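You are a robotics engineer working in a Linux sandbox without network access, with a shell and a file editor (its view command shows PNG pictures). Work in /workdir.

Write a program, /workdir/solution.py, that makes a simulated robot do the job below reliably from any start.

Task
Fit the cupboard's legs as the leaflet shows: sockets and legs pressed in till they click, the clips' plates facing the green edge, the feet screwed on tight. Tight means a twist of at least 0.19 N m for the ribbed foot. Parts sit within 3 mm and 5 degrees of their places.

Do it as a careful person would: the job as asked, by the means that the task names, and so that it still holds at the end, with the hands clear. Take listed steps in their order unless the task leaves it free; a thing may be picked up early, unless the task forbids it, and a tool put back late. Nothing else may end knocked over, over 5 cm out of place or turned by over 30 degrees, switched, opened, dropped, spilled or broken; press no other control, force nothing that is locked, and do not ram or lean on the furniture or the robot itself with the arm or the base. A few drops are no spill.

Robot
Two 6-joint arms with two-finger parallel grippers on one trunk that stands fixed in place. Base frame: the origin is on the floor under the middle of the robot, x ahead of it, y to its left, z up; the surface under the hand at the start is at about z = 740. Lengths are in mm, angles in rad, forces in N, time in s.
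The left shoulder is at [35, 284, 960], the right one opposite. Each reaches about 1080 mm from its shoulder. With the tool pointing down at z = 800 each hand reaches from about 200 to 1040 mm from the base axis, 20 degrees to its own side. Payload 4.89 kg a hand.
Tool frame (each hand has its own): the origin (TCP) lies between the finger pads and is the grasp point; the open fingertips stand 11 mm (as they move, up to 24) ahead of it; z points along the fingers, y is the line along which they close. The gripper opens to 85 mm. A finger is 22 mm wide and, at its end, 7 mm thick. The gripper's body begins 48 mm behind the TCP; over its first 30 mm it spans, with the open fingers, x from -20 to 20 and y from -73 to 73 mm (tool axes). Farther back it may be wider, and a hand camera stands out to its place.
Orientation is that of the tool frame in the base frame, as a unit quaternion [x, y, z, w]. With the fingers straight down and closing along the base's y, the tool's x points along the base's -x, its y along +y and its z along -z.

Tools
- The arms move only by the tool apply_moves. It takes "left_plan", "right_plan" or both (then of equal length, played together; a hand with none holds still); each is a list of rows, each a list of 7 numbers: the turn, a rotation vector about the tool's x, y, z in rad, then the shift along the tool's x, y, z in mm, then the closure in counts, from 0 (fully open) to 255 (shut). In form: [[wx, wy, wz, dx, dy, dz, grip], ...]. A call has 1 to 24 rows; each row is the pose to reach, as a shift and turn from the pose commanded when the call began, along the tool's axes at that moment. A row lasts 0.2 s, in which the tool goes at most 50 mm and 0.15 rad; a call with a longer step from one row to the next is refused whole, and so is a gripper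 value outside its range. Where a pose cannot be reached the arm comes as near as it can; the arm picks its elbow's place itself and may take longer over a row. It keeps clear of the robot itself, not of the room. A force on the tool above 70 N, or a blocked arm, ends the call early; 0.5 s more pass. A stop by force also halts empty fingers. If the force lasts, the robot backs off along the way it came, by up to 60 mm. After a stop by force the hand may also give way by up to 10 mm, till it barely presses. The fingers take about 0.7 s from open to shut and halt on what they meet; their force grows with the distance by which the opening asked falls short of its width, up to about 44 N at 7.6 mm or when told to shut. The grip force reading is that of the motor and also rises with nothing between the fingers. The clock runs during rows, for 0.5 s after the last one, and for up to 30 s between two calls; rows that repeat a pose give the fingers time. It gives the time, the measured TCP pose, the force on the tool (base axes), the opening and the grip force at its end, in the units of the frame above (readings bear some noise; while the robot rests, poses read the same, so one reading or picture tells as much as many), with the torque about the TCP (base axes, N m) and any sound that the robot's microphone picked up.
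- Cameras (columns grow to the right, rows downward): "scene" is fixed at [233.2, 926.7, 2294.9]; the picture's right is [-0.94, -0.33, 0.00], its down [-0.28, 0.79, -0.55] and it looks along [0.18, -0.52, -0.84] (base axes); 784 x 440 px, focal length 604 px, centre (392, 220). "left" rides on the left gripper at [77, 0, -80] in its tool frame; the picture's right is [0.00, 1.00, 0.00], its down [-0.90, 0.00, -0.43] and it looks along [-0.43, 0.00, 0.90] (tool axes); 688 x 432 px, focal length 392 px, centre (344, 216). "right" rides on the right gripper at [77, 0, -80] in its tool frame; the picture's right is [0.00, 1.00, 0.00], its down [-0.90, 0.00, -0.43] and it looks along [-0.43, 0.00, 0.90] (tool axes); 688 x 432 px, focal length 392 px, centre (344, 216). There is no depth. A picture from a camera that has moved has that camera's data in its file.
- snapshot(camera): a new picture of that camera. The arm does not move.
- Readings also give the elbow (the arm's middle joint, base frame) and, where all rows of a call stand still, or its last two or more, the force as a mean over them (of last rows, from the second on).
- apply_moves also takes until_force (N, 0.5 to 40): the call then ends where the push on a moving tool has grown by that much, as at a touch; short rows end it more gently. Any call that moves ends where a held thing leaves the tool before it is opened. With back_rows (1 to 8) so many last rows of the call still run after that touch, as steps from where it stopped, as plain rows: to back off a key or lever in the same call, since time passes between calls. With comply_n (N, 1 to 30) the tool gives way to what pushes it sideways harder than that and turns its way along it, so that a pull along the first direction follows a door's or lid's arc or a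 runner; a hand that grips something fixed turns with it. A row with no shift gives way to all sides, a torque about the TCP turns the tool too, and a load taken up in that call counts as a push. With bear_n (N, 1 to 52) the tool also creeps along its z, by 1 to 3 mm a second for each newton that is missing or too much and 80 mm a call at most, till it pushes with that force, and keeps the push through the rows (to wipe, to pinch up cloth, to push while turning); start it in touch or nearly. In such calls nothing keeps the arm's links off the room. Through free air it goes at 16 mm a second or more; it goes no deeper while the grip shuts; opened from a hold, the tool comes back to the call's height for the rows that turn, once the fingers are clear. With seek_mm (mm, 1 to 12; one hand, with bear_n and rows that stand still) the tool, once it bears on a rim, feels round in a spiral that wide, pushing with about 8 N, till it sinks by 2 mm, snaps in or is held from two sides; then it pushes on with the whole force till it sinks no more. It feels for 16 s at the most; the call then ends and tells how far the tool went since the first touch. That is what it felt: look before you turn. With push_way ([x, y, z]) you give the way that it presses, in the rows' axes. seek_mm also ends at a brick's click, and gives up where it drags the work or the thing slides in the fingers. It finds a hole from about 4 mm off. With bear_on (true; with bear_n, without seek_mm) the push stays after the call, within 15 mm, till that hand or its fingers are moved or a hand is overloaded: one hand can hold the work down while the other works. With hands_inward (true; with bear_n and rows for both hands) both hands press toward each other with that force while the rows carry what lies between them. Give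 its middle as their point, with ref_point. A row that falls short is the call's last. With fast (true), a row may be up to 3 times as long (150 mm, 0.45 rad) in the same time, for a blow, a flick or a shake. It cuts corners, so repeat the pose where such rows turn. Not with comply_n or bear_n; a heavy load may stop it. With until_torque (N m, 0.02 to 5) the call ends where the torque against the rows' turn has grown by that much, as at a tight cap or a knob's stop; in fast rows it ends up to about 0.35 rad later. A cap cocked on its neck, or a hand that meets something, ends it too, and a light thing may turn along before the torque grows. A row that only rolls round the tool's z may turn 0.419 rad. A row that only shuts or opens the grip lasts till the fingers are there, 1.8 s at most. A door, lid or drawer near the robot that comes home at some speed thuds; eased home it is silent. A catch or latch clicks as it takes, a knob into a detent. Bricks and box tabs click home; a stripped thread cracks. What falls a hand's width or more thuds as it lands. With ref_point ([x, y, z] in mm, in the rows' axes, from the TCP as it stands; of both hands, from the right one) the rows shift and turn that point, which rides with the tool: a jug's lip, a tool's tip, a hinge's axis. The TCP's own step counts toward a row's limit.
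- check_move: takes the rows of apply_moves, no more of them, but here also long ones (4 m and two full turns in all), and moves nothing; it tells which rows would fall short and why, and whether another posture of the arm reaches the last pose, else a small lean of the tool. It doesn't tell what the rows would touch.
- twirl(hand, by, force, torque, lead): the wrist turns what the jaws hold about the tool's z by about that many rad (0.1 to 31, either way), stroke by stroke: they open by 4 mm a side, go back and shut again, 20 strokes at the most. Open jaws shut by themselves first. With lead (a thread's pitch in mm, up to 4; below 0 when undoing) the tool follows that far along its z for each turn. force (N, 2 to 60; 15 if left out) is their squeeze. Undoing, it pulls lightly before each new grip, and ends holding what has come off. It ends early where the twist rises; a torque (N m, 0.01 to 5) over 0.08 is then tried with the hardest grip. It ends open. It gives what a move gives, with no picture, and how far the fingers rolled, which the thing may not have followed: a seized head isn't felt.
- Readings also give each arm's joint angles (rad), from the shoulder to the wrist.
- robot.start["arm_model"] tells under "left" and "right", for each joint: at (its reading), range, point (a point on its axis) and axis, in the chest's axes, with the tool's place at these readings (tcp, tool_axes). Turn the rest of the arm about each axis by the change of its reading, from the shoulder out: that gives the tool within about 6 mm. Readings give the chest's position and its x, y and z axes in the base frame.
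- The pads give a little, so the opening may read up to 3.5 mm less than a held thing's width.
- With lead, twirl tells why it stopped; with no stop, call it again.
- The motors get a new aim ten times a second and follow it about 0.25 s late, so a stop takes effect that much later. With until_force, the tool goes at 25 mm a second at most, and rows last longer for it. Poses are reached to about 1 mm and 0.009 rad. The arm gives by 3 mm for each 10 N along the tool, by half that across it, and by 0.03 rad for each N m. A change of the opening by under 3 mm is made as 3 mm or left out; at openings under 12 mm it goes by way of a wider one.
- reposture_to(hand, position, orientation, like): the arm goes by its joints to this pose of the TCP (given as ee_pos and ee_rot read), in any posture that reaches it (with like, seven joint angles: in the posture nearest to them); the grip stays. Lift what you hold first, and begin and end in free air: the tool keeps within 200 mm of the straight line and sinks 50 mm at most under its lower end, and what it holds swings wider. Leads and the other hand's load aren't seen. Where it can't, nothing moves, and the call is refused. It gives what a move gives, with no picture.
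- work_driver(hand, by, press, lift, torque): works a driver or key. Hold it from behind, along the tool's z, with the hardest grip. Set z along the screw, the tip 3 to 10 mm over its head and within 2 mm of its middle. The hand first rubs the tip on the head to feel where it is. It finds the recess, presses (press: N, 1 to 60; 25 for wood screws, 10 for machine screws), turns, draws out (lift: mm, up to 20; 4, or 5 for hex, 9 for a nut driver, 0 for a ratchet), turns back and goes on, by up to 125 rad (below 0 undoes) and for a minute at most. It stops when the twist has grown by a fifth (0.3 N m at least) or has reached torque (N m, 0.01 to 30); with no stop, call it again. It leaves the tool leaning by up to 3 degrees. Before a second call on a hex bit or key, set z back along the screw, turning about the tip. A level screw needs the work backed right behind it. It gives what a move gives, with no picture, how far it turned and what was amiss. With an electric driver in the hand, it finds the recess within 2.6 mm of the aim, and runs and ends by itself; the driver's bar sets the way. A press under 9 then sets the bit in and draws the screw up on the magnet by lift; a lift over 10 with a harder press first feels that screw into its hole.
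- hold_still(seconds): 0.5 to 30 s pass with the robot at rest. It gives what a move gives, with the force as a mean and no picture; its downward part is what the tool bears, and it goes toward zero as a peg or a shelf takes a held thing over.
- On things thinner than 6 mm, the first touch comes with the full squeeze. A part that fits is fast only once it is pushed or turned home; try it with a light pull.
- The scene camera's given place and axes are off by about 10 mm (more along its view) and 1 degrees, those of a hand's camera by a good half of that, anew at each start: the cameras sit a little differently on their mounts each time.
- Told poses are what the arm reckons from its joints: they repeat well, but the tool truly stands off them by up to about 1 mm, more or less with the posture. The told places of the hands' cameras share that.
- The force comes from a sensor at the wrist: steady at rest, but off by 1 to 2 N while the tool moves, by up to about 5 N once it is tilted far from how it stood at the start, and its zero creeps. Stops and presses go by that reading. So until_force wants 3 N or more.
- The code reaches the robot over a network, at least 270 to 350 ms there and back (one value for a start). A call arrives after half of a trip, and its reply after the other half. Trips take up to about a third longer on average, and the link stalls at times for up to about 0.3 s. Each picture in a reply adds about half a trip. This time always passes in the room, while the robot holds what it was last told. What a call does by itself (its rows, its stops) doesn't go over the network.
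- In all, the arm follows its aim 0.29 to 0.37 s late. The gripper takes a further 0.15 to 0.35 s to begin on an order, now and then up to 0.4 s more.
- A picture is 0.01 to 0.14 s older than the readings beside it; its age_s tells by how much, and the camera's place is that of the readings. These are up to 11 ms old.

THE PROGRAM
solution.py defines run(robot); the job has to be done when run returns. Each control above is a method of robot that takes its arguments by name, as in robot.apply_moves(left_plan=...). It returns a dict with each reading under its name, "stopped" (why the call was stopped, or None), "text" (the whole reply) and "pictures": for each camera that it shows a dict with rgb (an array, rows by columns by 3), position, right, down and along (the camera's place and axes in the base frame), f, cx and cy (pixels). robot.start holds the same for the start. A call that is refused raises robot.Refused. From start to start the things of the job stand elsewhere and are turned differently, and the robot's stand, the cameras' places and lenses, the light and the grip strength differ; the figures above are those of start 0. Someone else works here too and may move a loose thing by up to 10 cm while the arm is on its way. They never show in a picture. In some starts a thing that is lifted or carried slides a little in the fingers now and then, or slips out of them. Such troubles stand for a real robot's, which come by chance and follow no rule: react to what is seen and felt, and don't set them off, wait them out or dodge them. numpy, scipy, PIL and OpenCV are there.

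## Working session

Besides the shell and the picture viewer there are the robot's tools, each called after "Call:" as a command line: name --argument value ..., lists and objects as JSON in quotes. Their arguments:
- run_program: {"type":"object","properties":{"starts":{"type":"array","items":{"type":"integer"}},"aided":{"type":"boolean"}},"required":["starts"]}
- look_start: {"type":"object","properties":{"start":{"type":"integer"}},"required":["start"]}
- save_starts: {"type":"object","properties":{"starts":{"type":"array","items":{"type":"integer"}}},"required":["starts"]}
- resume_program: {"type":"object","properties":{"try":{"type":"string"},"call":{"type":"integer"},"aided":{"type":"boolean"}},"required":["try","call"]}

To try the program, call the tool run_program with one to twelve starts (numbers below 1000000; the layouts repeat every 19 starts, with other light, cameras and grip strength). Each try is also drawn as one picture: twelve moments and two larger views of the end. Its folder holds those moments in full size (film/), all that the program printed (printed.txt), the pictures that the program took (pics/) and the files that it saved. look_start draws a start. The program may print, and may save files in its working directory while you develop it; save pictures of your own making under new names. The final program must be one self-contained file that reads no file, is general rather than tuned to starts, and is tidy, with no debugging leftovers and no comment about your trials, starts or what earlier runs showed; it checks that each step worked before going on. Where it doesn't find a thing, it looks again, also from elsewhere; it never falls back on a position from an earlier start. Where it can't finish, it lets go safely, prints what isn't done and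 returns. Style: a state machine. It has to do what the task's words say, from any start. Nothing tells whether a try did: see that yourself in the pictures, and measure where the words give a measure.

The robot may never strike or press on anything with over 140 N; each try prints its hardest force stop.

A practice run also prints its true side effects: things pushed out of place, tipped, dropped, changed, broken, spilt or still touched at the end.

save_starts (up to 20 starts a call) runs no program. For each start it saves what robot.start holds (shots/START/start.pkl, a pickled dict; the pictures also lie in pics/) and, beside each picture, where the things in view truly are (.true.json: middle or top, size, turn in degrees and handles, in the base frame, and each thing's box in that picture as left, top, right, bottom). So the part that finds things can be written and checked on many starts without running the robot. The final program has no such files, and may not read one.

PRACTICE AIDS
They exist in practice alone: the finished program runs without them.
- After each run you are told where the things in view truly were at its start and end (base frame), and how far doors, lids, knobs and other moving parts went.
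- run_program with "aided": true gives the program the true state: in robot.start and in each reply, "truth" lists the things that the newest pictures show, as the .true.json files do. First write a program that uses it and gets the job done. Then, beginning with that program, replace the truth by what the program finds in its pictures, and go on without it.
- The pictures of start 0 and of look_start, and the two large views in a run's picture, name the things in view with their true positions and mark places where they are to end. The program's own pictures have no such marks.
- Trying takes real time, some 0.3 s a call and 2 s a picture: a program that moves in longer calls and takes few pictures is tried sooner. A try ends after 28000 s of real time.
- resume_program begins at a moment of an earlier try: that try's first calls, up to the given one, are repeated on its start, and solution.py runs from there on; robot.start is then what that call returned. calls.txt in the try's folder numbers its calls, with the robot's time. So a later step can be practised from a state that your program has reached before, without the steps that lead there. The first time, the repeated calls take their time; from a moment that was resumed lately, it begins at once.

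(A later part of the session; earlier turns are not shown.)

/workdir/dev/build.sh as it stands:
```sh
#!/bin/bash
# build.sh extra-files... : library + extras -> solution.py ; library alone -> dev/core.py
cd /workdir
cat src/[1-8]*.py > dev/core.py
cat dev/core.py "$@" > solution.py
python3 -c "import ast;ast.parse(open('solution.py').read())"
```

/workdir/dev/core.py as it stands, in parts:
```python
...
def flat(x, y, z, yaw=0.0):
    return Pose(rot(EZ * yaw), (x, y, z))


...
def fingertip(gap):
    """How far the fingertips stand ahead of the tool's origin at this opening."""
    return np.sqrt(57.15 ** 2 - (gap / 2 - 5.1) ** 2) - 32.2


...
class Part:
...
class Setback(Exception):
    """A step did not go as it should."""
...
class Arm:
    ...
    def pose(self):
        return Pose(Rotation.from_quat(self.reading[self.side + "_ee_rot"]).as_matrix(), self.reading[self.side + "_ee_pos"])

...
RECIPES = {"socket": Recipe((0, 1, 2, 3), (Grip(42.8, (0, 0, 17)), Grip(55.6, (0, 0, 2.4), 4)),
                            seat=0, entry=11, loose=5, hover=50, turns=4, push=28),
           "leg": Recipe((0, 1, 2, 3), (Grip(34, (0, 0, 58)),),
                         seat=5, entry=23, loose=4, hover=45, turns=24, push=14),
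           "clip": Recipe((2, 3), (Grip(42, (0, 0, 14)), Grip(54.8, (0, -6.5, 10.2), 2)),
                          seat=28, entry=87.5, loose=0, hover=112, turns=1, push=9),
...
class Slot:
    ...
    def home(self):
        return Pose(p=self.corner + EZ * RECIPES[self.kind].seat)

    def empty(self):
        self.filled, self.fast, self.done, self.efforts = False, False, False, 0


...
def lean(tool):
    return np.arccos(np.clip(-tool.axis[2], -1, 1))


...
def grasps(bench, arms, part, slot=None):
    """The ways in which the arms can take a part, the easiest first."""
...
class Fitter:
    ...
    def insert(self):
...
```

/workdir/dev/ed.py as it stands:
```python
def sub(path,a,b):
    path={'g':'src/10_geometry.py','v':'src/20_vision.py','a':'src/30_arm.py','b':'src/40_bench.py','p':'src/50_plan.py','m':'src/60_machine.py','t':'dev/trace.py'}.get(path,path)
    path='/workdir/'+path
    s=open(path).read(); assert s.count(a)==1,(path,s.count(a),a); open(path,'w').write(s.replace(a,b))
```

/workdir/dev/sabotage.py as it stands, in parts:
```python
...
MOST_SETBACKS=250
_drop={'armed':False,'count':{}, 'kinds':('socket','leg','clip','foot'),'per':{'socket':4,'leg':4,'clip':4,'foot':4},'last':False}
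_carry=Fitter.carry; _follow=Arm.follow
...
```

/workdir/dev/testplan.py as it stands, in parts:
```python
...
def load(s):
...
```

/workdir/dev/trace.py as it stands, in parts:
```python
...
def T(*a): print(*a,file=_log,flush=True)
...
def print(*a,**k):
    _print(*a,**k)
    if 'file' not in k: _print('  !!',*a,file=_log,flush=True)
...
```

```bash
cd /workdir/dev; cat > tclip.py <<'E'
from testplan import *
for s in (7,13,18):
    arms,b=load(s); b.loose=[]
    for x in b.slots: x.filled=x.done=x.fast=True
    for slot in b.slots[8:10]:
        out=[]
        for x,y,z in ((-.3,.7,-.4),(.2,.8,-.9),(0,0,0),(0,0,1),(0,0,2),(0,0,3)):
            g=grasps(b,arms,Part('clip',b.board@slot.home@flat(x,y,z,-.085)),slot)
            out.append(f'{len(g):3d}'+(f'/{g[0].cost:.1f}/{np.degrees(lean(g[0].tool)):.0f}' if g else '-------'))
        print(s,' '.join(out),flush=True)
E
python3 tclip.py; cd ..; t=runs/022_start37/trace.txt; sed -n '94,112p;244,262p' $t | cut -c1-200; grep -h "held leg\|held clip" runs/022_start*/trace.txt | cut -c8-120
```

```text
7   0-------   0-------  66/5.8/40  68/5.6/45  70/5.4/45  70/5.2/45
7   0-------   0-------  60/5.8/40  63/5.6/45  66/5.4/45  66/5.2/45
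13   0-------   0-------  36/6.0/40  38/5.8/40  40/5.7/40  40/5.5/40
13   0-------   0-------  52/5.8/40  52/5.6/45  52/5.4/45  52/5.2/45
18   0-------   0-------  52/5.9/45  54/5.7/45  56/5.5/45  56/5.3/45
18   0-------   0-------  56/5.8/40  60/5.6/40  64/5.4/45  64/5.2/45
       board True [ 0.2 -0.   0. ] 0.05
       slot socket [-130.  -80.] [-0.   0.3 -0.3] yaw -0.0 ax [ -0.1  -0.1 100. ] 
[332s #106] CHOOSE left
     leg tilt 90 [740.4 260.5 756.8] left lean 40 open 54 cost 2.6 cpu 1.0
[332s #106] APPROACH left
       look 29 miss [ 0.  -0.5  0.3]
[336s #108] GRASP left
       apply_moves [746.7 271.6 767.9] F [-0.5  0.1 -0.2] tw -0.06 gap 54.2 []
  !! grasp: the fingers did not close on the leg
[360s #113] RECOVER left
[363s #115] SEARCH left
       look 30 miss [-0.2  0.9  0.6]
     [('leg', 90, [580.0, 296.0], 1.8), ('foot', 0, [714.0, 408.0], 1.86), ('leg', 90, [745.0, -352.0], 1.68), ('clip', 0, [898.0, -291.0], 1.76), ('foot', 0, [1006.0, -239.0], 1.76), ('leg', 90, [847
[367s #118] CHOOSE left
     leg tilt 90 [787.4 335.6 758.8] left lean 40 open 54 cost 3.3 cpu 1.1
[367s #118] APPROACH left
       look 31 miss [-0.5  0.6  0.1]
[379s #120] GRASP left
       apply_moves [795.6 345.3 768.4] F [ 0.1 -0.5 -0.5] tw -0.12 gap 54.2 []
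       apply_moves [ 893.9 -296.3  766.8] F [2.1 0.3 3.5] tw 0.1 gap 62.3 []
[786s #264] CARRY right
[796s #266] AIM right
       look 51 miss [-0.5 -0.5  0. ]
       held clip shift [0.  0.  0.3] turn [-0.   0.  -0.9] score 0.89 firm (0.87) [574.5  92.5 907.2] 
       board True [0.1 0.5 0. ] 0.04
[796s #267] INSERT right
       apply_moves [572.3  98.2 869.1] F [-0.1  0.2  0.6] tw -0.06 gap 40.9 []
  !! the clip stopped 56 mm short of its place
[803s #270] CARRY right
[804s #271] AIM right
       look 52 miss [ 0.2 -0.3 -0.3]
       held clip shift [-0. -0.  0.] turn [-0.  -0.1 -0.1] score 0.90 firm (0.84) [574.5  93.  908. ] 
       board True [-0.2 -0.2  0. ] 0.01
[804s #272] INSERT right
       apply_moves [571.3  98.5 813.1] F [1.1 0.5 0. ] tw -0.09 gap 40.9 []
[816s #276] CHECK right
       look 53 miss [0.8 0.2 0.1]
       board True [0.3 0.2 0. ] -0.03
held leg shift [-1.4  0.1  1.7] turn [-0.3 -0.   0. ] score 0.75 firm (0.67) [698.8 126.7 863.6] 
held leg shift [-1.6  0.2 -1.4] turn [ 0. -0. -0.] score 0.82 firm (0.79) [536.4 134.8 866.6] 
held leg shift [-0.4 -0.1 -0.2] turn [-0.3  0.  -0. ] score 0.73 firm (0.72) [ 685.6 -131.7  863.2] 
held leg shift [-0.9 -0.2 -0.4] turn [-0.1 -0.   0. ] score 0.76 firm (0.71) [ 524.3 -126.1  862.7] 
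held clip shift [0.1 0.  0.2] turn [-0.2 -0.2 -0. ] score 0.81 firm (0.83) [ 517.6 -126.5  907.1] 
held clip shift [ 0.3 -0.   1. ] turn [-0.1 -0.1  0.2] score 0.89 firm (0.92) [527.7 133.5 908.7] 
held leg shift [-1.4  0.2 -1.3] turn [ 0. -0. -0.] score 0.82 firm (0.86) [ 772.9 -181.3  864.2] 
held leg shift [-0.7  0.1  0. ] turn [0. 0. 0.] score 0.83 firm (0.80) [771.7  79.8 862.1] 
held leg shift [-2.5  0.1 -1.2] turn [ 0.2 -0.  -0. ] score 0.73 firm (0.76) [612.6  78.9 867.1] 
held leg shift [-1.7  0.3  0.3] turn [-0.4 -0.   0. ] score 0.76 firm (0.81) [ 611.5 -179.7  862.8] 
held clip shift [-0.3  0.2  0.1] turn [-0.3  0.5 -0.2] score 0.87 firm (0.89) [ 602.6 -179.8  907.5] 
held clip shift [ 0.7  0.1 -0.1] turn [-0.1 -0.1 -0.2] score 0.89 firm (0.89) [603.   79.1 907.9] 
held leg shift [-1.5 -0.   1.7] turn [ 0.1 -0.  -0. ] score 0.82 firm (0.84) [731.2  91.1 861.6] 
held leg shift [ 0.2 -0.2 -0.6] turn [ 0.3 -0.  -0. ] score 0.79 firm (0.77) [727.   87.7 862.9] 
held leg shift [-3.4  0.  -0.4] turn [ 0.  -5.8  0. ] score 0.78 SWUNG [ 736.7 -169.3  865.3] 
held leg shift [-0.6 -0.4  2.8] turn [ 0.3 -0.  -0. ] score 0.77 firm (0.77) [ 734.7 -169.8  861.1] 
held leg shift [-1.1 -0.1  1.5] turn [-0.1 -0.   0. ] score 0.86 firm (0.88) [ 574.4 -173.   862.3] 
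held leg shift [ 0.1  0.1 -2.7] turn [-0.3  0.3  0. ] score 0.85 SWUNG [ 568.3 -174.   864.5] 
held leg shift [-1.7 -0.3 -0.6] turn [-0.  -1.2 -0. ] score 0.79 SWUNG [569.1  86.  865.6] 
held clip shift [-0.7 -0.4 -0.7] turn [-0.1 -0.3 -0.2] score 0.85 firm (0.85) [563.6  85.  908.9] 
held clip shift [ 0.6 -0.4  0.7] turn [-0.2  0.3  1.3] score 0.81 firm (0.80) [ 567.4 -175.2  906.5] 
held clip shift [ 0.2 -0.1 -0.2] turn [-0.1  0.1  0.1] score 0.79 firm (0.79) [ 564.6 -174.7  907.7] 
held leg shift [-1.9 -0.  -1.6] turn [ 0.1 -0.  -0. ] score 0.72 firm (0.78) [829.3  43.1 866.8] 
held leg shift [-1.5  0.  -0.8] turn [ 0.3 -0.  -0. ] score 0.69 firm (0.67) [ 802.8 -114.5  864.1] 
held leg shift [-0.9  0.2  1.2] turn [-0.3 -0.   0. ] score 0.84 firm (0.80) [573.9  87.4 862.2] 
held leg shift [-0.7  0.1 -0.1] turn [-0.3  0.  -0. ] score 0.86 firm (0.86) [547.4 -71.6 861.7] 
held clip shift [0.  0.  0.3] turn [-0.   0.  -0.9] score 0.89 firm (0.87) [574.5  92.5 907.2] 
held clip shift [-0. -0.  0.] turn [-0.  -0.1 -0.1] score 0.90 firm (0.84) [574.5  93.  908. ] 
held clip shift [ 0.8 -0.   0.6] turn [-0.1 -0.2 -0.5] score 0.92 firm (0.92) [828.5  48.6 908.6] 
```

```bash
cd /workdir/dev; python3 - <<'E'
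from ed import sub
sub('m','''        way = next(iter(grasps(bench, self.arms, Part("clip", home @ self.seen), slot)), None)
''','''        clip = Part("clip", home @ flat(0, 0, max(self.seen.p[2], 1.5), self.seen.yaw))
        way = next(iter(grasps(bench, self.arms, clip, slot)), None)
''')
sub('m','''        touch, push = arm.aim, 0
''','''        touch, push = arm.aim, 0
        if arm.pose.p[2] - home.p[2] > RECIPES[slot.kind].caught:
            slot.empty()
            raise Setback(f"the {slot.kind} stands too high to be pressed in")
''')
E
cd ..; grep -h -A1 "PRESS" runs/02[02]_start*/trace.txt runs/019_start19/trace.txt | grep apply_moves | awk '{print $4}' | tr -d ']' | sort -n | tr '\n' ' '; python3 -c "
import sys; sys.path.insert(0,'dev')
from core import *
print(758+27.7+fingertip(30), 758+5+110+fingertip(0), RECIPES['socket'].caught, RECIPES['leg'].caught)"
```

```text
-202.8 -201.4 -199.5 -199.3 -181.2 -180.5 -173.6 -170.9 -133. -130.6 -126.2 -113.9 810. 811.2 813.2 813.4 815. 816.7 820.7 897.4 898. 898. 898. 898. 898. 898.1 898.1 898.2 898.2 898.2 898.2 898.3 898.3 898.3 898.5 898.6 898.7 898.8 899.1 809.7859884873669 897.7219860862216 8.0 13
```

```bash
cd /workdir; grep -B9 -A7 -E "apply_moves \[.* (816\.7|815\. )\]" runs/02[02]_start*/trace.txt runs/019_start19/trace.txt | cut -c6-190
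```

```text
022_start37/trace.txt-       look 54 miss [0.7 1.6 1.7]
022_start37/trace.txt-[836s #283] GRASP left
022_start37/trace.txt-       apply_moves [854.8 289.6 768.9] F [ 1.4 -1.   0.3] tw 0.06 gap 62.3 []
022_start37/trace.txt-[852s #287] CARRY left
022_start37/trace.txt-[855s #288] AIM left
022_start37/trace.txt-       look 55 miss [0.6 1.5 1.6]
022_start37/trace.txt-       held clip shift [ 0.8 -0.   0.6] turn [-0.1 -0.2 -0.5] score 0.92 firm (0.92) [828.5  48.6 908.6] 
022_start37/trace.txt-       board True [-0.8 -0.8  0. ] -0.12
022_start37/trace.txt-[855s #289] INSERT left
022_start37/trace.txt:       apply_moves [834.5  54.5 815. ] F [ 0.   0.1 -0.5] tw -0.08 gap 40.9 []
022_start37/trace.txt-[867s #293] CHECK left
022_start37/trace.txt-       look 56 miss [ 0.5 -0.4  0.8]
022_start37/trace.txt-       board True [-0.6  0.5  0. ] 0.05
022_start37/trace.txt-       slot clip [-130.  -80.] [-0.   0.2 -0.3] yaw 0.3 ax [ -0.4  -0.6 100. ] 
022_start37/trace.txt-[874s #296] CHOOSE left
022_start37/trace.txt-     foot tilt 0 [648.  262.4 763.8] left lean 0 open 76 cost -0.6 cpu 1.0
022_start37/trace.txt-[874s #296] APPROACH left

019_start19/trace.txt-       held socket shift [-0.1  0.  -0.1] turn [-0.6 -0.4  0.2] score 0.61 [751.7  58.1 816.3]  | truth leg socket [751.0, 58.0, 817.0] yaw -1.0 tilt 1
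019_start19/trace.txt-       board True [0.3 0.4 0. ] 0.03
019_start19/trace.txt-[176s #79] INSERT right
019_start19/trace.txt-       apply_moves [752.8  59.9 793.3] F [-0.2  0.  -0.7] tw 0.13 gap 42.8 []
019_start19/trace.txt-[183s #83] CHECK right
019_start19/trace.txt-       look 25 miss [ 0.3 -0.8 -0.1]
019_start19/trace.txt-       board True [-0.1 -0.4  0. ] 0.00
019_start19/trace.txt-       slot socket [-130.   80.] [-0.2  0.1  7.1] yaw 0.1 ax [  0.3  -0.6 100. ]  | truth leg socket [752.0, 59.0, 774.0] yaw -1.0 tilt 0
019_start19/trace.txt-[185s #85] PRESS right
019_start19/trace.txt:       apply_moves [752.1  59.1 816.7] F [-0.4 -1.  -1. ] tw -0.02 gap 29.5 []
019_start19/trace.txt-       apply_moves [752.5  59.2 816.3] F [-1.4 -1.4  6.4] tw -0.02 gap 29.5 []
019_start19/trace.txt-       apply_moves [752.7  59.3 814.9] F [-3.9 -3.  12.7] tw 0.0 gap 30.0 []
019_start19/trace.txt-       apply_moves [752.8  59.4 813.5] F [-5.7 -3.9 19.8] tw -0.01 gap 30.4 []
019_start19/trace.txt-       apply_moves [752.4  59.3 809.3] F [-6.2 -4.6 22.1] tw -0.01 gap 30.4 ['heard: snap']
019_start19/trace.txt-[202s #94] CHECK right
019_start19/trace.txt-       look 26 miss [ 0.2  0.1 -0.4]
019_start19/trace.txt-       board True [-0.4 -0.1  0. ] 0.02

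019_start19/trace.txt-       held socket shift [-1.9  0.3  1.3] turn [-0.9 -1.2 -0.3] score 0.60 [592.1  61.1 815.4]  | truth leg socket [592.0, 60.0, 817.0] yaw 90.0 tilt 0
019_start19/trace.txt-       board True [-0.  0.  0.] 0.03
019_start19/trace.txt-[356s #168] INSERT right
019_start19/trace.txt-       apply_moves [590.1  57.5 794.2] F [ 0.3  1.2 -3. ] tw 0.05 gap 42.8 []
019_start19/trace.txt-[365s #172] CHECK right
019_start19/trace.txt-       look 40 miss [0.7 0.  0.2]
019_start19/trace.txt-       board True [0.3 0.3 0. ] 0.01
019_start19/trace.txt-       slot socket [-130.  -80.] [ 0.1 -0.3  6.4] yaw 0.0 ax [  0.6   0.1 100. ]  | truth leg socket [592.0, 60.0, 773.0] yaw 89.0 tilt 1
019_start19/trace.txt-[367s #174] PRESS right
019_start19/trace.txt:       apply_moves [592.5  61.3 815. ] F [-0.1 -0.7 -0.2] tw -0.01 gap 29.5 []
019_start19/trace.txt-       apply_moves [592.6  61.3 814.7] F [-0.7 -0.1  8.2] tw 0.0 gap 29.5 []
019_start19/trace.txt-       apply_moves [592.8  61.3 813.5] F [-2.4 -1.3 15.5] tw -0.01 gap 30.0 []
019_start19/trace.txt-       apply_moves [592.6  61.2 809.2] F [-3.9 -2.5 17.9] tw -0.02 gap 30.0 ['heard: snap']
019_start19/trace.txt-[382s #182] CHECK right
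019_start19/trace.txt-       look 41 miss [ 0.2 -0.1 -0.1]
019_start19/trace.txt-       board True [ 0.  -0.3  0. ] -0.03
019_start19/trace.txt-       slot socket [-130.  -80.] [ 0.3  0.1 -0.6] yaw -0.0 ax [ -0.1   0.  100. ]  | truth leg socket [592.0, 60.0, 767.0] yaw 89.0 tilt 0

019_start19/trace.txt-       held leg shift [-1.   0.3  1.6] turn [-0. -0.  0.] score 0.77 [616.3 -69.2 817.8]  | truth grey leg [616.0, -69.0, 819.0] yaw 100.0 tilt 90
019_start19/trace.txt-       apply_moves [618.  -69.6 787.9] F [-1.1 -0.2  0. ] tw -0.02 gap 33.6 []
019_start19/trace.txt-[641s #301] CHOOSE right
019_start19/trace.txt-     leg lying [615.9 -70.2 774. ] right lean 40 open 54 cost 3.0 cpu 0.2
019_start19/trace.txt-[641s #301] APPROACH right
019_start19/trace.txt-       apply_moves [653.3 -59.8 861.2] F [ 0.5 -0.7  0.8] tw -0.13 gap 54.0 []
019_start19/trace.txt-       look 62 miss [ 0.   0.1 -0.1]
019_start19/trace.txt-[645s #304] GRASP right
019_start19/trace.txt-       apply_moves [626.1 -65.5 785.2] F [1.  0.6 1.2] tw -0.03 gap 54.0 []
019_start19/trace.txt:       apply_moves [626.4 -65.3 815. ] F [ 0.2 -0.5  0.7] tw -0.14 gap 33.6 []
019_start19/trace.txt-[655s #307] CARRY right
019_start19/trace.txt-[659s #308] AIM right
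019_start19/trace.txt-       look 63 miss [-0.3 -0.9 -0.3]
019_start19/trace.txt-       held leg shift [-7.9  0.3 -2.9] turn [-0.3  2.9  0.1] score 0.66 [ 591.2 -199.6  870.8]  | truth grey leg [589.0, -200.0, 864.0] yaw -176.0 tilt 0
019_start19/trace.txt-       board True [0.  0.2 0. ] -0.06
019_start19/trace.txt-[659s #309] CARRY right
019_start19/trace.txt-[662s #310] AIM right
```

```bash
cd /workdir/dev; python3 - <<'E'
from ed import sub
sub('b','seat=0, entry=11, loose=5,','seat=0, entry=11, loose=6,')
sub('dev/sabotage.py',"'per':{'socket':4,'leg':4,'clip':4,'foot':4}","'per':{'socket':2,'leg':3,'clip':3,'foot':2}")
E
cd ..; bash dev/build.sh dev/trace.py dev/sabotage.py
```

```text
(no output)
```

Call:
run_program --starts '[27,28,29,30]' --aided true

```text
start 27: the program ran to its end; ended at 2416 s after 704 calls; force stops 0; side effects: none; picture: runs/023_start27/film.png
truly, at the start (base frame, mm): cupboard base middle [731.0, 0.0, 749.0], turned -90.0 degrees; orange plinth clip middle [958.0, 281.0, 750.0], turned -79.0 degrees; orange plinth clip middle [708.0, -278.0, 750.0], turned -44.0 degrees; leg socket middle [640.0, 255.0, 759.0], turned -103.0 degrees; grey leg middle [719.0, 424.0, 757.0], turned 126.0 degrees; ribbed foot middle [814.0, 308.0, 763.0], turned -14.0 degrees; leg socket middle [536.0, 14.0, 759.0], turned 120.0 degrees; grey leg middle [913.0, -122.0, 757.0], turned 95.0 degrees; ribbed foot middle [641.0, -419.0, 763.0], turned 69.0 degrees; leg socket middle [936.0, 381.0, 759.0], turned -30.0 degrees; grey leg middle [853.0, 222.0, 757.0], turned -15.0 degrees; ribbed foot middle [560.0, 363.0, 763.0], turned -54.0 degrees; leg socket middle [905.0, -253.0, 759.0], turned -152.0 degrees; grey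 leg middle [847.0, -415.0, 757.0], turned 80.0 degrees; ribbed foot middle [1018.0, -289.0, 763.0], turned -35.0 degrees
truly, at the end (base frame, mm): cupboard base middle [731.0, 0.0, 749.0], turned -90.0 degrees; orange plinth clip middle [656.0, 130.0, 796.0], turned -90.0 degrees; leg socket middle [662.0, 130.0, 767.0], turned 90.0 degrees; leg socket middle [661.0, -130.0, 767.0], turned 90.0 degrees; grey leg middle [822.0, 129.0, 818.0], turned 60.0 degrees; leg socket middle [822.0, 129.0, 767.0], turned -90.0 degrees; grey leg middle [662.0, 130.0, 818.0], turned -116.0 degrees; ribbed foot middle [822.0, 129.0, 868.0], turned -61.0 degrees
all parts are fitted

start 28: the program ran to its end; ended at 1977 s after 552 calls; force stops 0; side effects: none; picture: runs/023_start28/film.png
truly, at the start (base frame, mm): cupboard base middle [731.0, -100.0, 749.0], turned -90.0 degrees; orange plinth clip middle [622.0, 138.0, 750.0], turned -34.0 degrees; orange plinth clip middle [636.0, -391.0, 750.0], turned 150.0 degrees; leg socket middle [637.0, 350.0, 759.0], turned 137.0 degrees; grey leg middle [727.0, 191.0, 757.0], turned -108.0 degrees; ribbed foot middle [1001.0, 274.0, 763.0], turned -46.0 degrees; leg socket middle [725.0, -456.0, 759.0], turned -91.0 degrees; grey leg middle [581.0, -511.0, 757.0], turned -11.0 degrees; ribbed foot middle [538.0, -277.0, 763.0], turned -100.0 degrees; leg socket middle [531.0, -50.0, 759.0], turned -126.0 degrees; grey leg middle [918.0, 24.0, 757.0], turned -85.0 degrees; ribbed foot middle [531.0, 98.0, 763.0], turned 94.0 degrees; leg socket middle [764.0, -376.0, 759.0], turned -85.0 degrees; grey leg middle [923.0, -116.0, 757.0], turned -118.0 degrees; ribbed foot middle [955.0, -348.0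, 763.0], turned -156.0 degrees
truly, at the end (base frame, mm): cupboard base middle [730.0, -100.0, 749.0], turned -90.0 degrees; orange plinth clip middle [622.0, 138.0, 750.0], turned -34.0 degrees; orange plinth clip middle [655.0, -230.0, 796.0], turned -91.0 degrees; leg socket middle [822.0, 30.0, 767.0], turned 90.0 degrees; grey leg middle [661.0, -230.0, 818.0], turned -128.0 degrees; ribbed foot middle [822.0, 30.0, 867.0], turned -82.0 degrees; leg socket middle [661.0, -230.0, 767.0], turned -90.0 degrees; grey leg middle [821.0, -230.0, 818.0], turned -180.0 degrees; ribbed foot middle [742.0, -105.0, 783.0], turned -78.0 degrees; leg socket middle [662.0, 30.0, 766.0], turned -90.0 degrees; grey leg middle [969.0, 23.0, 757.0], turned 0.0 degrees; ribbed foot middle [661.0, -230.0, 867.0], turned 53.0 degrees; leg socket middle [821.0, -230.0, 767.0], turned -90.0 degrees; grey leg middle [822.0, 30.0, 818.0], turned 176.0 degrees; ribbed foot middle [822.0, -230.0, 867.0], turned -148.0 degrees
GIVE UP leg
all parts are fitted

start 29: the program ran to its end; ended at 2473 s after 650 calls; force stops 0; side effects: unit leg3 on the floor; picture: runs/023_start29/film.png
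truly, at the start (base frame, mm): cupboard base middle [618.0, -21.0, 749.0], turned -90.0 degrees; orange plinth clip middle [542.0, 350.0, 750.0], turned 44.0 degrees; orange plinth clip middle [779.0, -271.0, 750.0], turned -122.0 degrees; leg socket middle [778.0, 304.0, 759.0], turned -67.0 degrees; grey leg middle [744.0, 456.0, 757.0], turned 38.0 degrees; ribbed foot middle [535.0, 261.0, 763.0], turned 73.0 degrees; leg socket middle [503.0, -251.0, 759.0], turned -97.0 degrees; grey leg middle [506.0, -338.0, 757.0], turned -178.0 degrees; ribbed foot middle [737.0, -432.0, 763.0], turned 82.0 degrees; leg socket middle [815.0, 125.0, 759.0], turned -87.0 degrees; grey leg middle [632.0, 263.0, 757.0], turned 93.0 degrees; ribbed foot middle [954.0, 259.0, 763.0], turned -70.0 degrees; leg socket middle [616.0, -401.0, 759.0], turned 125.0 degrees; grey leg middle [889.0, -329.0, 757.0], turned 45.0 degrees; ribbed foot middle [619.0, -267.0, 763.0], turned -111.0 degrees
truly, at the end (base frame, mm): cupboard base middle [617.0, -21.0, 749.0], turned -90.0 degrees; orange plinth clip middle [543.0, 109.0, 796.0], turned 90.0 degrees; orange plinth clip middle [690.0, -408.0, 750.0], turned -104.0 degrees; leg socket middle [549.0, 109.0, 767.0], turned -90.0 degrees; grey leg middle [709.0, 108.0, 818.0], turned -69.0 degrees; ribbed foot middle [709.0, 108.0, 867.0], turned 69.0 degrees; leg socket middle [709.0, 108.0, 767.0], turned -90.0 degrees; grey leg middle [708.0, -152.0, 818.0], turned 135.0 degrees; ribbed foot middle [549.0, 109.0, 867.0], turned 148.0 degrees; leg socket middle [708.0, -152.0, 767.0], turned -90.0 degrees; grey leg middle [549.0, 109.0, 818.0], turned -72.0 degrees; ribbed foot middle [954.0, 259.0, 763.0], turned -70.0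 degrees; leg socket middle [548.0, -151.0, 767.0], turned 180.0 degrees; ribbed foot middle [708.0, -152.0, 867.0], turned 127.0 degrees
GIVE UP leg
all parts are fitted

start 30: the program ran to its end; ended at 2315 s after 642 calls; force stops 0; side effects: unit foot1 on the floor; picture: runs/023_start30/film.png
truly, at the start (base frame, mm): cupboard base middle [681.0, 50.0, 749.0], turned -90.0 degrees; orange plinth clip middle [547.0, 288.0, 750.0], turned 58.0 degrees; orange plinth clip middle [629.0, -217.0, 750.0], turned 76.0 degrees; leg socket middle [563.0, 468.0, 759.0], turned -134.0 degrees; grey leg middle [671.0, 294.0, 757.0], turned -8.0 degrees; ribbed foot middle [938.0, 381.0, 763.0], turned -99.0 degrees; leg socket middle [573.0, -425.0, 759.0], turned 26.0 degrees; grey leg middle [877.0, 77.0, 757.0], turned 101.0 degrees; ribbed foot middle [726.0, -351.0, 763.0], turned -45.0 degrees; leg socket middle [717.0, 375.0, 759.0], turned 75.0 degrees; grey leg middle [867.0, 265.0, 757.0], turned -103.0 degrees; ribbed foot middle [826.0, 438.0, 763.0], turned -95.0 degrees; leg socket middle [592.0, -321.0, 759.0], turned -63.0 degrees; grey leg middle [746.0, -207.0, 757.0], turned -88.0 degrees; ribbed foot middle [904.0, -330.0, 763.0], turned -126.0 degrees; leaflet middle [1044.0, 90.0, 873.0], turned -92.0 degrees
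truly, at the end (base frame, mm): cupboard base middle [681.0, 49.0, 749.0], turned -90.0 degrees; orange plinth clip middle [606.0, 180.0, 796.0], turned -90.0 degrees; orange plinth clip middle [606.0, -81.0, 796.0], turned -90.0 degrees; leg socket middle [612.0, 179.0, 767.0], turned -180.0 degrees; grey leg middle [772.0, -81.0, 819.0], turned -175.0 degrees; ribbed foot middle [612.0, 180.0, 867.0], turned -105.0 degrees; leg socket middle [613.0, -81.0, 766.0], turned 90.0 degrees; grey leg middle [772.0, 179.0, 818.0], turned 155.0 degrees; leg socket middle [772.0, 179.0, 766.0], turned 90.0 degrees; grey leg middle [612.0, 180.0, 818.0], turned 102.0 degrees; ribbed foot middle [772.0, 179.0, 867.0], turned -100.0 degrees; leg socket middle [773.0, -81.0, 767.0], turned -90.0 degrees; grey leg middle [613.0, -81.0, 818.0], turned 161.0 degrees; ribbed foot middle [772.0, -81.0, 868.0], turned -85.0 degrees
GIVE UP foot
all parts are fitted
```

```bash
cd /workdir; for s in 27 28 29 30; do echo "== $s"; grep -E "##|!!|PUSH|SET_CLIP" runs/023_start$s/trace.txt | grep -v "carry: sabotage" | cut -c1-120; done
```

```text
== 27
   ## DROP socket [165.  103.7  58.6] step 6 9
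   ## DROP socket [-172.   -87.5   58.6] step 5 8
   ## DROP leg [-248.4   32.3  102. ] step 14 23
   ## DROP leg [373.   99.1  75.6] step 3 16
  !! carry: the right arm did not get where it was sent (stopped in row 4 (right hand): the held thing left the tool; th
   ## DROP leg [ 26.2 129.1 103.9] step 10 28
  !! the leg stopped 19 mm short of its place
  !! the leg stopped 24 mm short of its place
  !! the leg stopped 20 mm short of its place
  !! the leg stopped 23 mm short of its place
[982s #304] PUSH left
[1016s #314] PUSH left
[1175s #364] PUSH right
   ## DROP clip [173.  -72.2 150.2] step 6 9
  !! carry: the left arm did not get where it was sent (stopped in row 1 (left hand): the held thing left the tool; the 
   ## DROP clip [-264.8  180.4   50.2] step 4 19
   ## DROP clip [-227.1  123.6   90.2] step 5 17
  !! the clip stopped 55 mm short of its place
  !! the clip stopped 55 mm short of its place
  !! the clip stopped 57 mm short of its place
   ## DROP foot [-190.6   77.4  129.9] step 7 11
   ## DROP foot [130.   80.  158.5] step 10 11
  !! all parts are fitted
== 28
   ## DROP socket [184.7  58.2  58.6] step 6 10
   ## DROP socket [92.8 57.3 58.6] step 6 9
   ## DROP leg [-183.1   40.4  102.1] step 12 19
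   ## DROP leg [  7.4 127.9  72. ] step 5 28
   ## DROP leg [-166.5    8.8  105. ] step 17 20
  !! aim: the leg has left the fingers
  !! check: the leg is not in its place
[1002s #312] PUSH left
  !! push: the right arm did not get where it was sent (it fell short)
[1021s #319] PUSH right
[1107s #341] PUSH right
[1122s #343] PUSH right
[1209s #365] PUSH right
[1230s #369] PUSH left
   ## GIVE UP ['leg']
   ## DROP clip [179.  -99.5 150.2] step 11 17
   ## DROP foot [ 156.7 -150.6  119.9] step 4 9
   ## DROP foot [-178.3 -204.    68.5] step 2 19
  !! all parts are fitted
== 29
   ## DROP socket [179.6 -29.5  58.6] step 9 14
   ## DROP socket [-130.    80.    58.6] step 9 9
  !! grasp: the fingers did not close on the socket
   ## DROP leg [-178.7   55.   102.3] step 14 20
   ## DROP leg [225.4 -26.9  62.3] step 15 33
   ## DROP leg [166.  -66.   62.3] step 4 13
[924s #297] PUSH right
  !! grasp: the fingers did not close on the leg
  !! approach: a leg is not where it was
   ## GIVE UP ['leg']
   ## DROP clip [176.3 106.5 150.2] step 5 23
   ## DROP clip [-208.6  -94.7  101.6] step 12 19
[1604s #435] PUSH left
   ## DROP clip [-16.7  41.6  55.2] step 14 16
   ## DROP foot [163.5  59.5 158.5] step 7 10
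   ## DROP foot [173.1  84.7 158.5] step 12 15
  !! all parts are fitted
== 30
   ## DROP socket [232.9   2.8  58.6] step 9 16
   ## DROP socket [130.   80.   58.6] step 8 9
  !! check: the socket stands beside its holes
  !! carry: the left arm did not get where it was sent (stopped in row 4 (left hand): the held thing left the tool; the 
   ## DROP leg [-155.6    4.2  105. ] step 14 16
   ## DROP leg [-182.5   82.8  101.4] step 10 20
  !! the leg stopped 24 mm short of its place
  !! the leg stopped 25 mm short of its place
   ## DROP leg [-128.3 -117.2  101.8] step 12 17
   ## DROP clip [216.8 -82.5 110.2] step 11 23
   ## DROP clip [ 73.4 -58.1 140.2] step 10 17
  !! the clip stopped 56 mm short of its place
  !! the clip stopped 57 mm short of its place
   ## DROP foot [-130.    80.   158.5] step 14 15
   ## DROP foot [171.7  72.7 158.5] step 12 15
   ## GIVE UP ['foot']
  !! all parts are fitted
```

View /workdir/runs/023_start28/film.png

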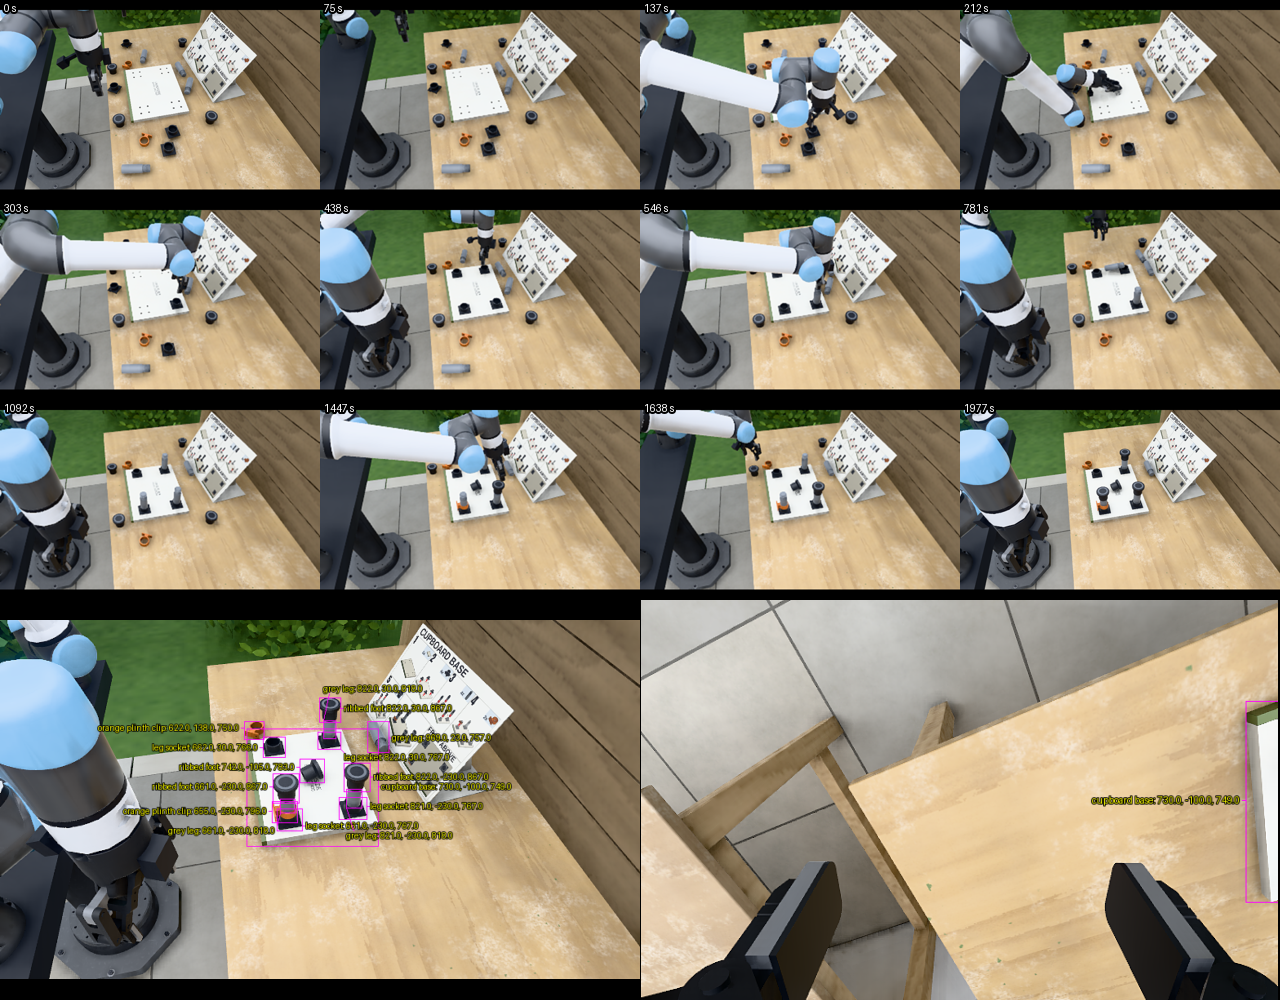

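```bash
cd /workdir; t=runs/023_start27/trace.txt; grep -n -B8 "stopped .* short" $t | grep -E "held|board|apply|stopped|CARRY" | cut -c1-230; t=runs/023_start30/trace.txt; echo; grep -n -B8 "stopped .* short" $t | grep -E "held|board|apply|stopped" | cut -c1-230
```

```text
248-       apply_moves [680.5   2.1 787.2] F [1.3 1.2 0.7] tw -0.14 gap 54.1 []
249-[873s #254] CARRY left
252-       held leg shift [ 1.4 -0.  -0.7] turn [-0.6 -0.4  0.2] score 0.65 firm (0.70) [822.1 127.8 865.8]  | truth grey leg [822.0, 129.0, 865.0] yaw 60.0 tilt 2
253-       board True [-0.5 -0.1  0. ] 0.05
255-       apply_moves [824.3 139.7 849.7] F [-1.3  0.1  1.8] tw -0.08 gap 33.7 []
256:  !! the leg stopped 19 mm short of its place
257-[884s #259] CARRY left
260-       held leg shift [ 1.3  0.2 -1.2] turn [-0.8 -0.1  0.1] score 0.72 firm (0.70) [821.8 127.4 866.1]  | truth grey leg [822.0, 129.0, 863.0] yaw 60.0 tilt 2
261-       board True [-0.1 -0.1  0. ] 0.04
263-       apply_moves [825.9 142.3 852.9] F [0.1 0.1 1.5] tw -0.06 gap 33.7 []
264:  !! the leg stopped 24 mm short of its place
265-[891s #264] CARRY left
268-       held leg shift [ 0.2  0.1 -0.1] turn [-0.3 -0.1  0.1] score 0.73 firm (0.73) [821.4 127.9 864. ]  | truth grey leg [822.0, 129.0, 861.0] yaw 60.0 tilt 3
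269-       board True [-0.   0.1  0. ] -0.03
271-       apply_moves [823.3 138.7 848.6] F [-2.1  1.8 -1.8] tw -0.06 gap 33.7 []
272:  !! the leg stopped 20 mm short of its place
273-[898s #269] CARRY left
276-       held leg shift [-1.  -0.3  1.1] turn [ 0.7 -0.1 -0.1] score 0.73 firm (0.71) [822.  127.9 862.2]  | truth grey leg [822.0, 129.0, 860.0] yaw 60.0 tilt 3
277-       board True [0.4 0.2 0. ] -0.09
279-       apply_moves [825.5 140.8 852.6] F [0.4 1.2 1.3] tw -0.05 gap 33.7 []
280:  !! the leg stopped 23 mm short of its place
494-       apply_moves [921.9 217.9 768.7] F [0.9 1.5 0.2] tw -0.14 gap 62.0 []
495-[1525s #485] CARRY left
498-       held clip shift [-0.7 -0.4  0.2] turn [ 0.  -0.2 -0.6] score 0.89 firm (0.90) [655.4 129.1 908. ]  | truth orange plinth clip [656.0, 130.0, 907.0] yaw -90.0 tilt 0
499-       board True [-0.3 -0.2  0. ] -0.02
501-       apply_moves [651.7 126.5 870.3] F [ 0.5 -0.4  0.3] tw 0.12 gap 40.3 []
502:  !! the clip stopped 55 mm short of its place
503-[1545s #492] CARRY left
506-       held clip shift [ 0.  0. -0.] turn [-0. -0.  0.] score 0.90 firm (0.92) [656.6 128.  908.8]  | truth orange plinth clip [657.0, 129.0, 908.0] yaw -90.0 tilt 0
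507-       board True [-0.1 -0.   0. ] 0.02
509-       apply_moves [650.4 125.9 870.3] F [ 1.6 -0.5  0.7] tw 0.15 gap 40.3 []
510:  !! the clip stopped 55 mm short of its place
511-[1553s #497] CARRY left
514-       held clip shift [ 0. -0. -0.] turn [-0.  -0.   0.1] score 0.92 firm (0.90) [655.8 128.1 909.6]  | truth orange plinth clip [656.0, 129.0, 908.0] yaw -90.0 tilt 0
515-       board True [0.1 0.2 0. ] 0.02
517-       apply_moves [653.7 126.6 871.7] F [1.3 0.5 0.5] tw 0.03 gap 40.3 []
518:  !! the clip stopped 57 mm short of its place

277-       apply_moves [ 865.  -220.1  768.3] F [ 1.4 -0.3  0. ] tw 0.11 gap 54.5 []
281-       held leg shift [-2.1  0.1 -0.4] turn [-0.2 -0.   0. ] score 0.83 firm (0.84) [615.4 -80.4 865.9]  | truth grey leg [617.0, -80.0, 865.0] yaw 161.0 tilt 0
282-       board True [-0.1 -0.4  0. ] -0.09
284-       apply_moves [603.7 -82.9 851.8] F [ 0.2 -1.7  2.5] tw 0.27 gap 33.2 []
285:  !! the leg stopped 24 mm short of its place
289-       held leg shift [-0.1 -0.1  0.1] turn [0.1 0.  0. ] score 0.84 firm (0.84) [613.4 -81.7 863. ]  | truth grey leg [615.0, -81.0, 862.0] yaw 160.0 tilt 0
290-       board True [0.1 0.1 0. ] -0.01
292-       apply_moves [605.2 -82.1 851.9] F [-0.1 -2.1  3.5] tw 0.25 gap 33.2 []
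293:  !! the leg stopped 25 mm short of its place
461-       apply_moves [653.4 -23.8 783.7] F [-0.3  1.7  0.7] tw -0.03 gap 62.5 []
465-       held clip shift [-0.4  0.  -1.2] turn [0.1 0.2 0.4] score 0.89 firm (0.88) [607.4 -80.6 910.5]  | truth orange plinth clip [607.0, -81.0, 909.0] yaw -90.0 tilt 0
466-       board True [ 0.5 -0.4  0. ] 0.03
468-       apply_moves [603.7 -78.6 867.9] F [-0.1  1.5  1.1] tw -0.03 gap 40.5 []
469:  !! the clip stopped 56 mm short of its place
473-       held clip shift [-0. -0.  0.] turn [-0.   0.  -0.1] score 0.88 firm (0.89) [608.8 -80.1 909.8]  | truth orange plinth clip [608.0, -81.0, 908.0] yaw -90.0 tilt 0
474-       board True [0.1 0.1 0. ] 0.04
476-       apply_moves [605.4 -79.1 868.7] F [0.5 2.1 1.4] tw -0.12 gap 40.5 []
477:  !! the clip stopped 57 mm short of its place
```

```bash
cd /workdir; t=runs/023_start28/trace.txt; awk '/PUSH/{f=1} /GIVE UP/{f=0} f' $t | grep -v "look \|^     \[" | cut -c1-190 | head -70
```

```text
[1002s #312] PUSH left
  !! push: the right arm did not get where it was sent (it fell short)
[1014s #314] RECOVER right
[1017s #316] SEARCH right
       saw [('leg', 90, [968.0, 22.0, 757.0], 1.69)] cpu 1 | truth [([969.0, 23.0, 757.0], 90, 735.0), ([822.0, 30.0, 818.0], 0, 763.0)]
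[1021s #319] CHOOSE right
[1021s #319] PUSH right
       saw [('leg', 96, [969.0, 22.0, 760.0], 1.58)] cpu 6 | truth [([969.0, 23.0, 757.0], 90, 735.0), ([822.0, 30.0, 818.0], 0, 763.0)]
[1038s #324] CHOOSE left
[1038s #324] SURVEY left
[1107s #341] CHOOSE right
[1107s #341] PUSH right
       saw [('leg', 90, [968.0, 22.0, 757.0], 1.71)] cpu 1 | truth [([969.0, 23.0, 757.0], 90, 735.0), ([822.0, 30.0, 818.0], 0, 763.0)]
[1122s #343] CHOOSE right
[1122s #343] PUSH right
       saw [('leg', 90, [969.0, 22.0, 758.0], 1.58)] cpu 1 | truth [([969.0, 23.0, 757.0], 90, 735.0), ([822.0, 30.0, 818.0], 0, 763.0)]
[1138s #347] CHOOSE left
[1138s #347] SURVEY left
       saw [] cpu 6 | truth [([969.0, 23.0, 757.0], 90, 735.0), ([822.0, 30.0, 818.0], 0, 763.0)]
       saw [] cpu 7 | truth [([969.0, 23.0, 757.0], 90, 735.0), ([822.0, 30.0, 818.0], 0, 763.0)]
       saw [] cpu 37 | truth [([969.0, 23.0, 757.0], 90, 735.0), ([822.0, 30.0, 818.0], 0, 763.0)]
       saw [('leg', 90, [969.0, 22.0, 758.0], 1.71)] cpu 2 | truth [([969.0, 23.0, 757.0], 90, 735.0), ([822.0, 30.0, 818.0], 0, 763.0)]
       saw [] cpu 2 | truth [([969.0, 23.0, 757.0], 90, 735.0), ([822.0, 30.0, 818.0], 0, 763.0)]
       saw [] cpu 2 | truth [([969.0, 23.0, 757.0], 90, 735.0), ([822.0, 30.0, 818.0], 0, 763.0)]
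       saw [] cpu 3 | truth [([969.0, 23.0, 757.0], 90, 735.0), ([822.0, 30.0, 818.0], 0, 763.0)]
       saw [('leg', 90, [968.0, 23.0, 757.0], 1.64)] cpu 2 | truth [([969.0, 23.0, 757.0], 90, 735.0), ([822.0, 30.0, 818.0], 0, 763.0)]
[1209s #365] CHOOSE right
[1209s #365] PUSH right
       saw [('leg', 90, [969.0, 22.0, 758.0], 1.58)] cpu 1 | truth [([969.0, 23.0, 757.0], 90, 735.0), ([822.0, 30.0, 818.0], 0, 763.0)]
[1230s #369] CHOOSE left
[1230s #369] PUSH left
       saw [('leg', 90, [969.0, 22.0, 758.0], 1.58)] cpu 1 | truth [([969.0, 23.0, 757.0], 90, 735.0), ([822.0, 30.0, 818.0], 0, 763.0)]
[1234s #371] CHOOSE left
```

```bash
cd /workdir; sed -n '126,132p;258,263p' runs/022_start26/calls.txt | cut -c1-200; head -3 runs/022_start26/calls.txt | cut -c1-250; cat > solution.py <<'E'
import numpy as np
from scipy.spatial.transform import Rotation
def run(robot):
    s=robot.start; side='right'
    R=Rotation.from_quat(s[side+'_ee_rot']).as_matrix()
    print('start',s['time_s'],s[side+'_ee_pos'],s[side+'_ft_force'],s[side+'_finger_gap'],s['stopped'])
    r=robot.apply_moves(right_plan=[[0,0,0,0,0,0,255]]*2,bear_n=14,seek_mm=4,push_way=(R.T@(0,0,-1)).tolist())
    print(r['text'][:1500]); print(list(r))
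    r=robot.hold_still(seconds=1); print(r[side+'_ee_pos'],r[side+'_ft_force'])
    r=robot.apply_moves(right_plan=[[0,0,0,0,0,0,255]]*2); print(r[side+'_ee_pos'],r[side+'_ft_force'])
    robot.snapshot(camera=side)
E
```

```text
126 393.2 s apply_moves
127 393.5 s snapshot
128 395.4 s apply_moves
129 397.9 s apply_moves
130 399.2 s apply_moves
131 400.9 s apply_moves
132 401.3 s snapshot
258 719.2 s snapshot
259 720.9 s apply_moves
260 724.3 s apply_moves
261 726.0 s apply_moves
262 727.7 s apply_moves
263 728.1 s snapshot
1 2.7 s apply_moves
2 4.9 s apply_moves
3 5.3 s snapshot
```

Call:
resume_program --try "022_start26" --call 129 --aided true

```text
start 26: the program ran to its end; ended at 409 s after 4 calls; force stops 0; side effects: unit leg2 is still touched; picture: runs/024_start26/film.png
truly, at the start (base frame, mm): cupboard base middle [643.0, -41.0, 749.0], turned -89.0 degrees; orange plinth clip middle [824.0, 214.0, 750.0], turned -7.0 degrees; orange plinth clip middle [811.0, -322.0, 750.0], turned -64.0 degrees; leg socket middle [580.0, 198.0, 759.0], turned -108.0 degrees; grey leg middle [650.0, 346.0, 757.0], turned 124.0 degrees; ribbed foot middle [438.0, 19.0, 763.0], turned -91.0 degrees; leg socket middle [498.0, -310.0, 759.0], turned 75.0 degrees; grey leg middle [674.0, -504.0, 757.0], turned -128.0 degrees; ribbed foot middle [592.0, -291.0, 763.0], turned -104.0 degrees; leg socket middle [532.0, 292.0, 759.0], turned 147.0 degrees; grey leg middle [838.0, 81.0, 757.0], turned -84.0 degrees; ribbed foot middle [430.0, 135.0, 763.0], turned -72.0 degrees; leg socket middle [565.0, -399.0, 759.0], turned -12.0 degrees; grey leg middle [850.0, -458.0, 757.0], turned 89.0 degrees; ribbed foot middle [696.0, -343.0, 763.0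], turned -119.0 degrees
truly, at the end (base frame, mm): cupboard base middle [643.0, -41.0, 749.0], turned -89.0 degrees; orange plinth clip middle [824.0, 214.0, 750.0], turned -7.0 degrees; orange plinth clip middle [811.0, -322.0, 750.0], turned -64.0 degrees; leg socket middle [571.0, 87.0, 767.0], turned -89.0 degrees; grey leg middle [650.0, 346.0, 757.0], turned 124.0 degrees; ribbed foot middle [438.0, 19.0, 763.0], turned -91.0 degrees; leg socket middle [736.0, -169.0, 767.0], turned 91.0 degrees; grey leg middle [674.0, -504.0, 757.0], turned -128.0 degrees; ribbed foot middle [592.0, -291.0, 763.0], turned -104.0 degrees; leg socket middle [731.0, 91.0, 767.0], turned 91.0 degrees; grey leg middle [731.0, 91.0, 820.0], turned -149.0 degrees; ribbed foot middle [430.0, 135.0, 763.0], turned -72.0 degrees; grey leg middle [850.0, -458.0, 757.0], turned 89.0 degrees; ribbed foot middle [696.0, -343.0, 763.0], turned -119.0 degrees; leaflet middle [1018.0, -72.0, 873.0], turned -99.0 degrees
start 397.9 [717.7, 82.3, 851.5] [-3.9, -0.7, -2.0] 34.1 stopped in row 8 (right hand): the force on the tool changed by as much as was asked; the commanded pose now lies on the row's line, as far along as the tool got
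time_s: 404.9
left_ee_pos: [448.5, 570.2, 1081.2]
left_ee_rot: [-0.199, 0.98, 0.002, 0.001]
left_ft_force: [-0.6, 0.3, 0.1]
left_mean force: [-0.74, 0.08, 0.19]
left_ft_torque: [-0.04, -0.08, -0.01]
left_finger_gap: 85.1
left_grasp_force: 0.1
left_joint angles: [-0.695, -0.223, 0.0, 1.927, 1.705, 1.573, -0.295]
left_elbow: [-7.9, 354.0, 1374.0]
right_ee_pos: [720.0, 84.9, 829.2]
right_ee_rot: [-0.244, 0.866, 0.116, 0.421]
right_ft_force: [-5.2, -1.0, -0.4]
right_mean force: [-4.86, -1.49, 4.81]
right_ft_torque: [0.13, -0.69, -0.24]
right_finger_gap: 34.1
right_grasp_force: 49.1
right_joint angles: [0.476, 0.916, 0.0, 1.6, 3.421, 1.518, -0.049]
right_elbow: [357.0, -258.9, 1218.0]
right joints allow a turn about the tool's z of: [2.967, -2.967]
the right tool went since the first touch: [2.6, 2.7, -22.0]
chest position: [-0.1, 0.0, 960.1]
chest axes: [[1.0, 0.0, 0.0001], [0.0, 1.0, 0.0], [-0.0001, 0.0, 1.0]]
stopped in row 2 (right hand): it sank and bears again, or is held from two sides; the commanded pose is now the measured one
['stopped', 'text', 'time_s', 'left_ee_pos', 'left_ee_rot', 'left_ft_force', 'left_mean force', 'left_ft_torque', 'left_finger_gap', 'left_grasp_force', 'left_joint angles', 'left_elbow', 'right_ee_pos', 'right_ee_rot', 'right_ft_force', 'right_mean force', 'right_ft_torque', 'right_finger_gap', 'right_grasp_force', 'right_joint angles', 'right_elbow', "right joints allow a turn about the tool's z of", 'the right tool went since the first touch', 'chest position', 'chest axes', 'stopped in row 2 (right hand)', 'truth', 'pictures']
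[720.1, 84.9, 829.2] [-5.2, -0.9, -0.5]
[720.1, 84.9, 829.2] [-5.1, -1.1, -0.6]
```

```bash
cd /workdir; sed -i 's/bear_n=14,seek_mm=4/bear_n=9,seek_mm=3/; s/print(r\[.text.\]\[:1500\]); print(list(r))/print([l for l in r["text"].split("\\n") if "went" in l or "stopped" in l or "heard" in l or "time" in l])/' solution.py; cat solution.py
```

```text
import numpy as np
from scipy.spatial.transform import Rotation
def run(robot):
    s=robot.start; side='right'
    R=Rotation.from_quat(s[side+'_ee_rot']).as_matrix()
    print('start',s['time_s'],s[side+'_ee_pos'],s[side+'_ft_force'],s[side+'_finger_gap'],s['stopped'])
    r=robot.apply_moves(right_plan=[[0,0,0,0,0,0,255]]*2,bear_n=9,seek_mm=3,push_way=(R.T@(0,0,-1)).tolist())
    print([l for l in r["text"].split("\n") if "went" in l or "stopped" in l or "heard" in l or "time" in l])
    r=robot.hold_still(seconds=1); print(r[side+'_ee_pos'],r[side+'_ft_force'])
    r=robot.apply_moves(right_plan=[[0,0,0,0,0,0,255]]*2); print(r[side+'_ee_pos'],r[side+'_ft_force'])
    robot.snapshot(camera=side)
```

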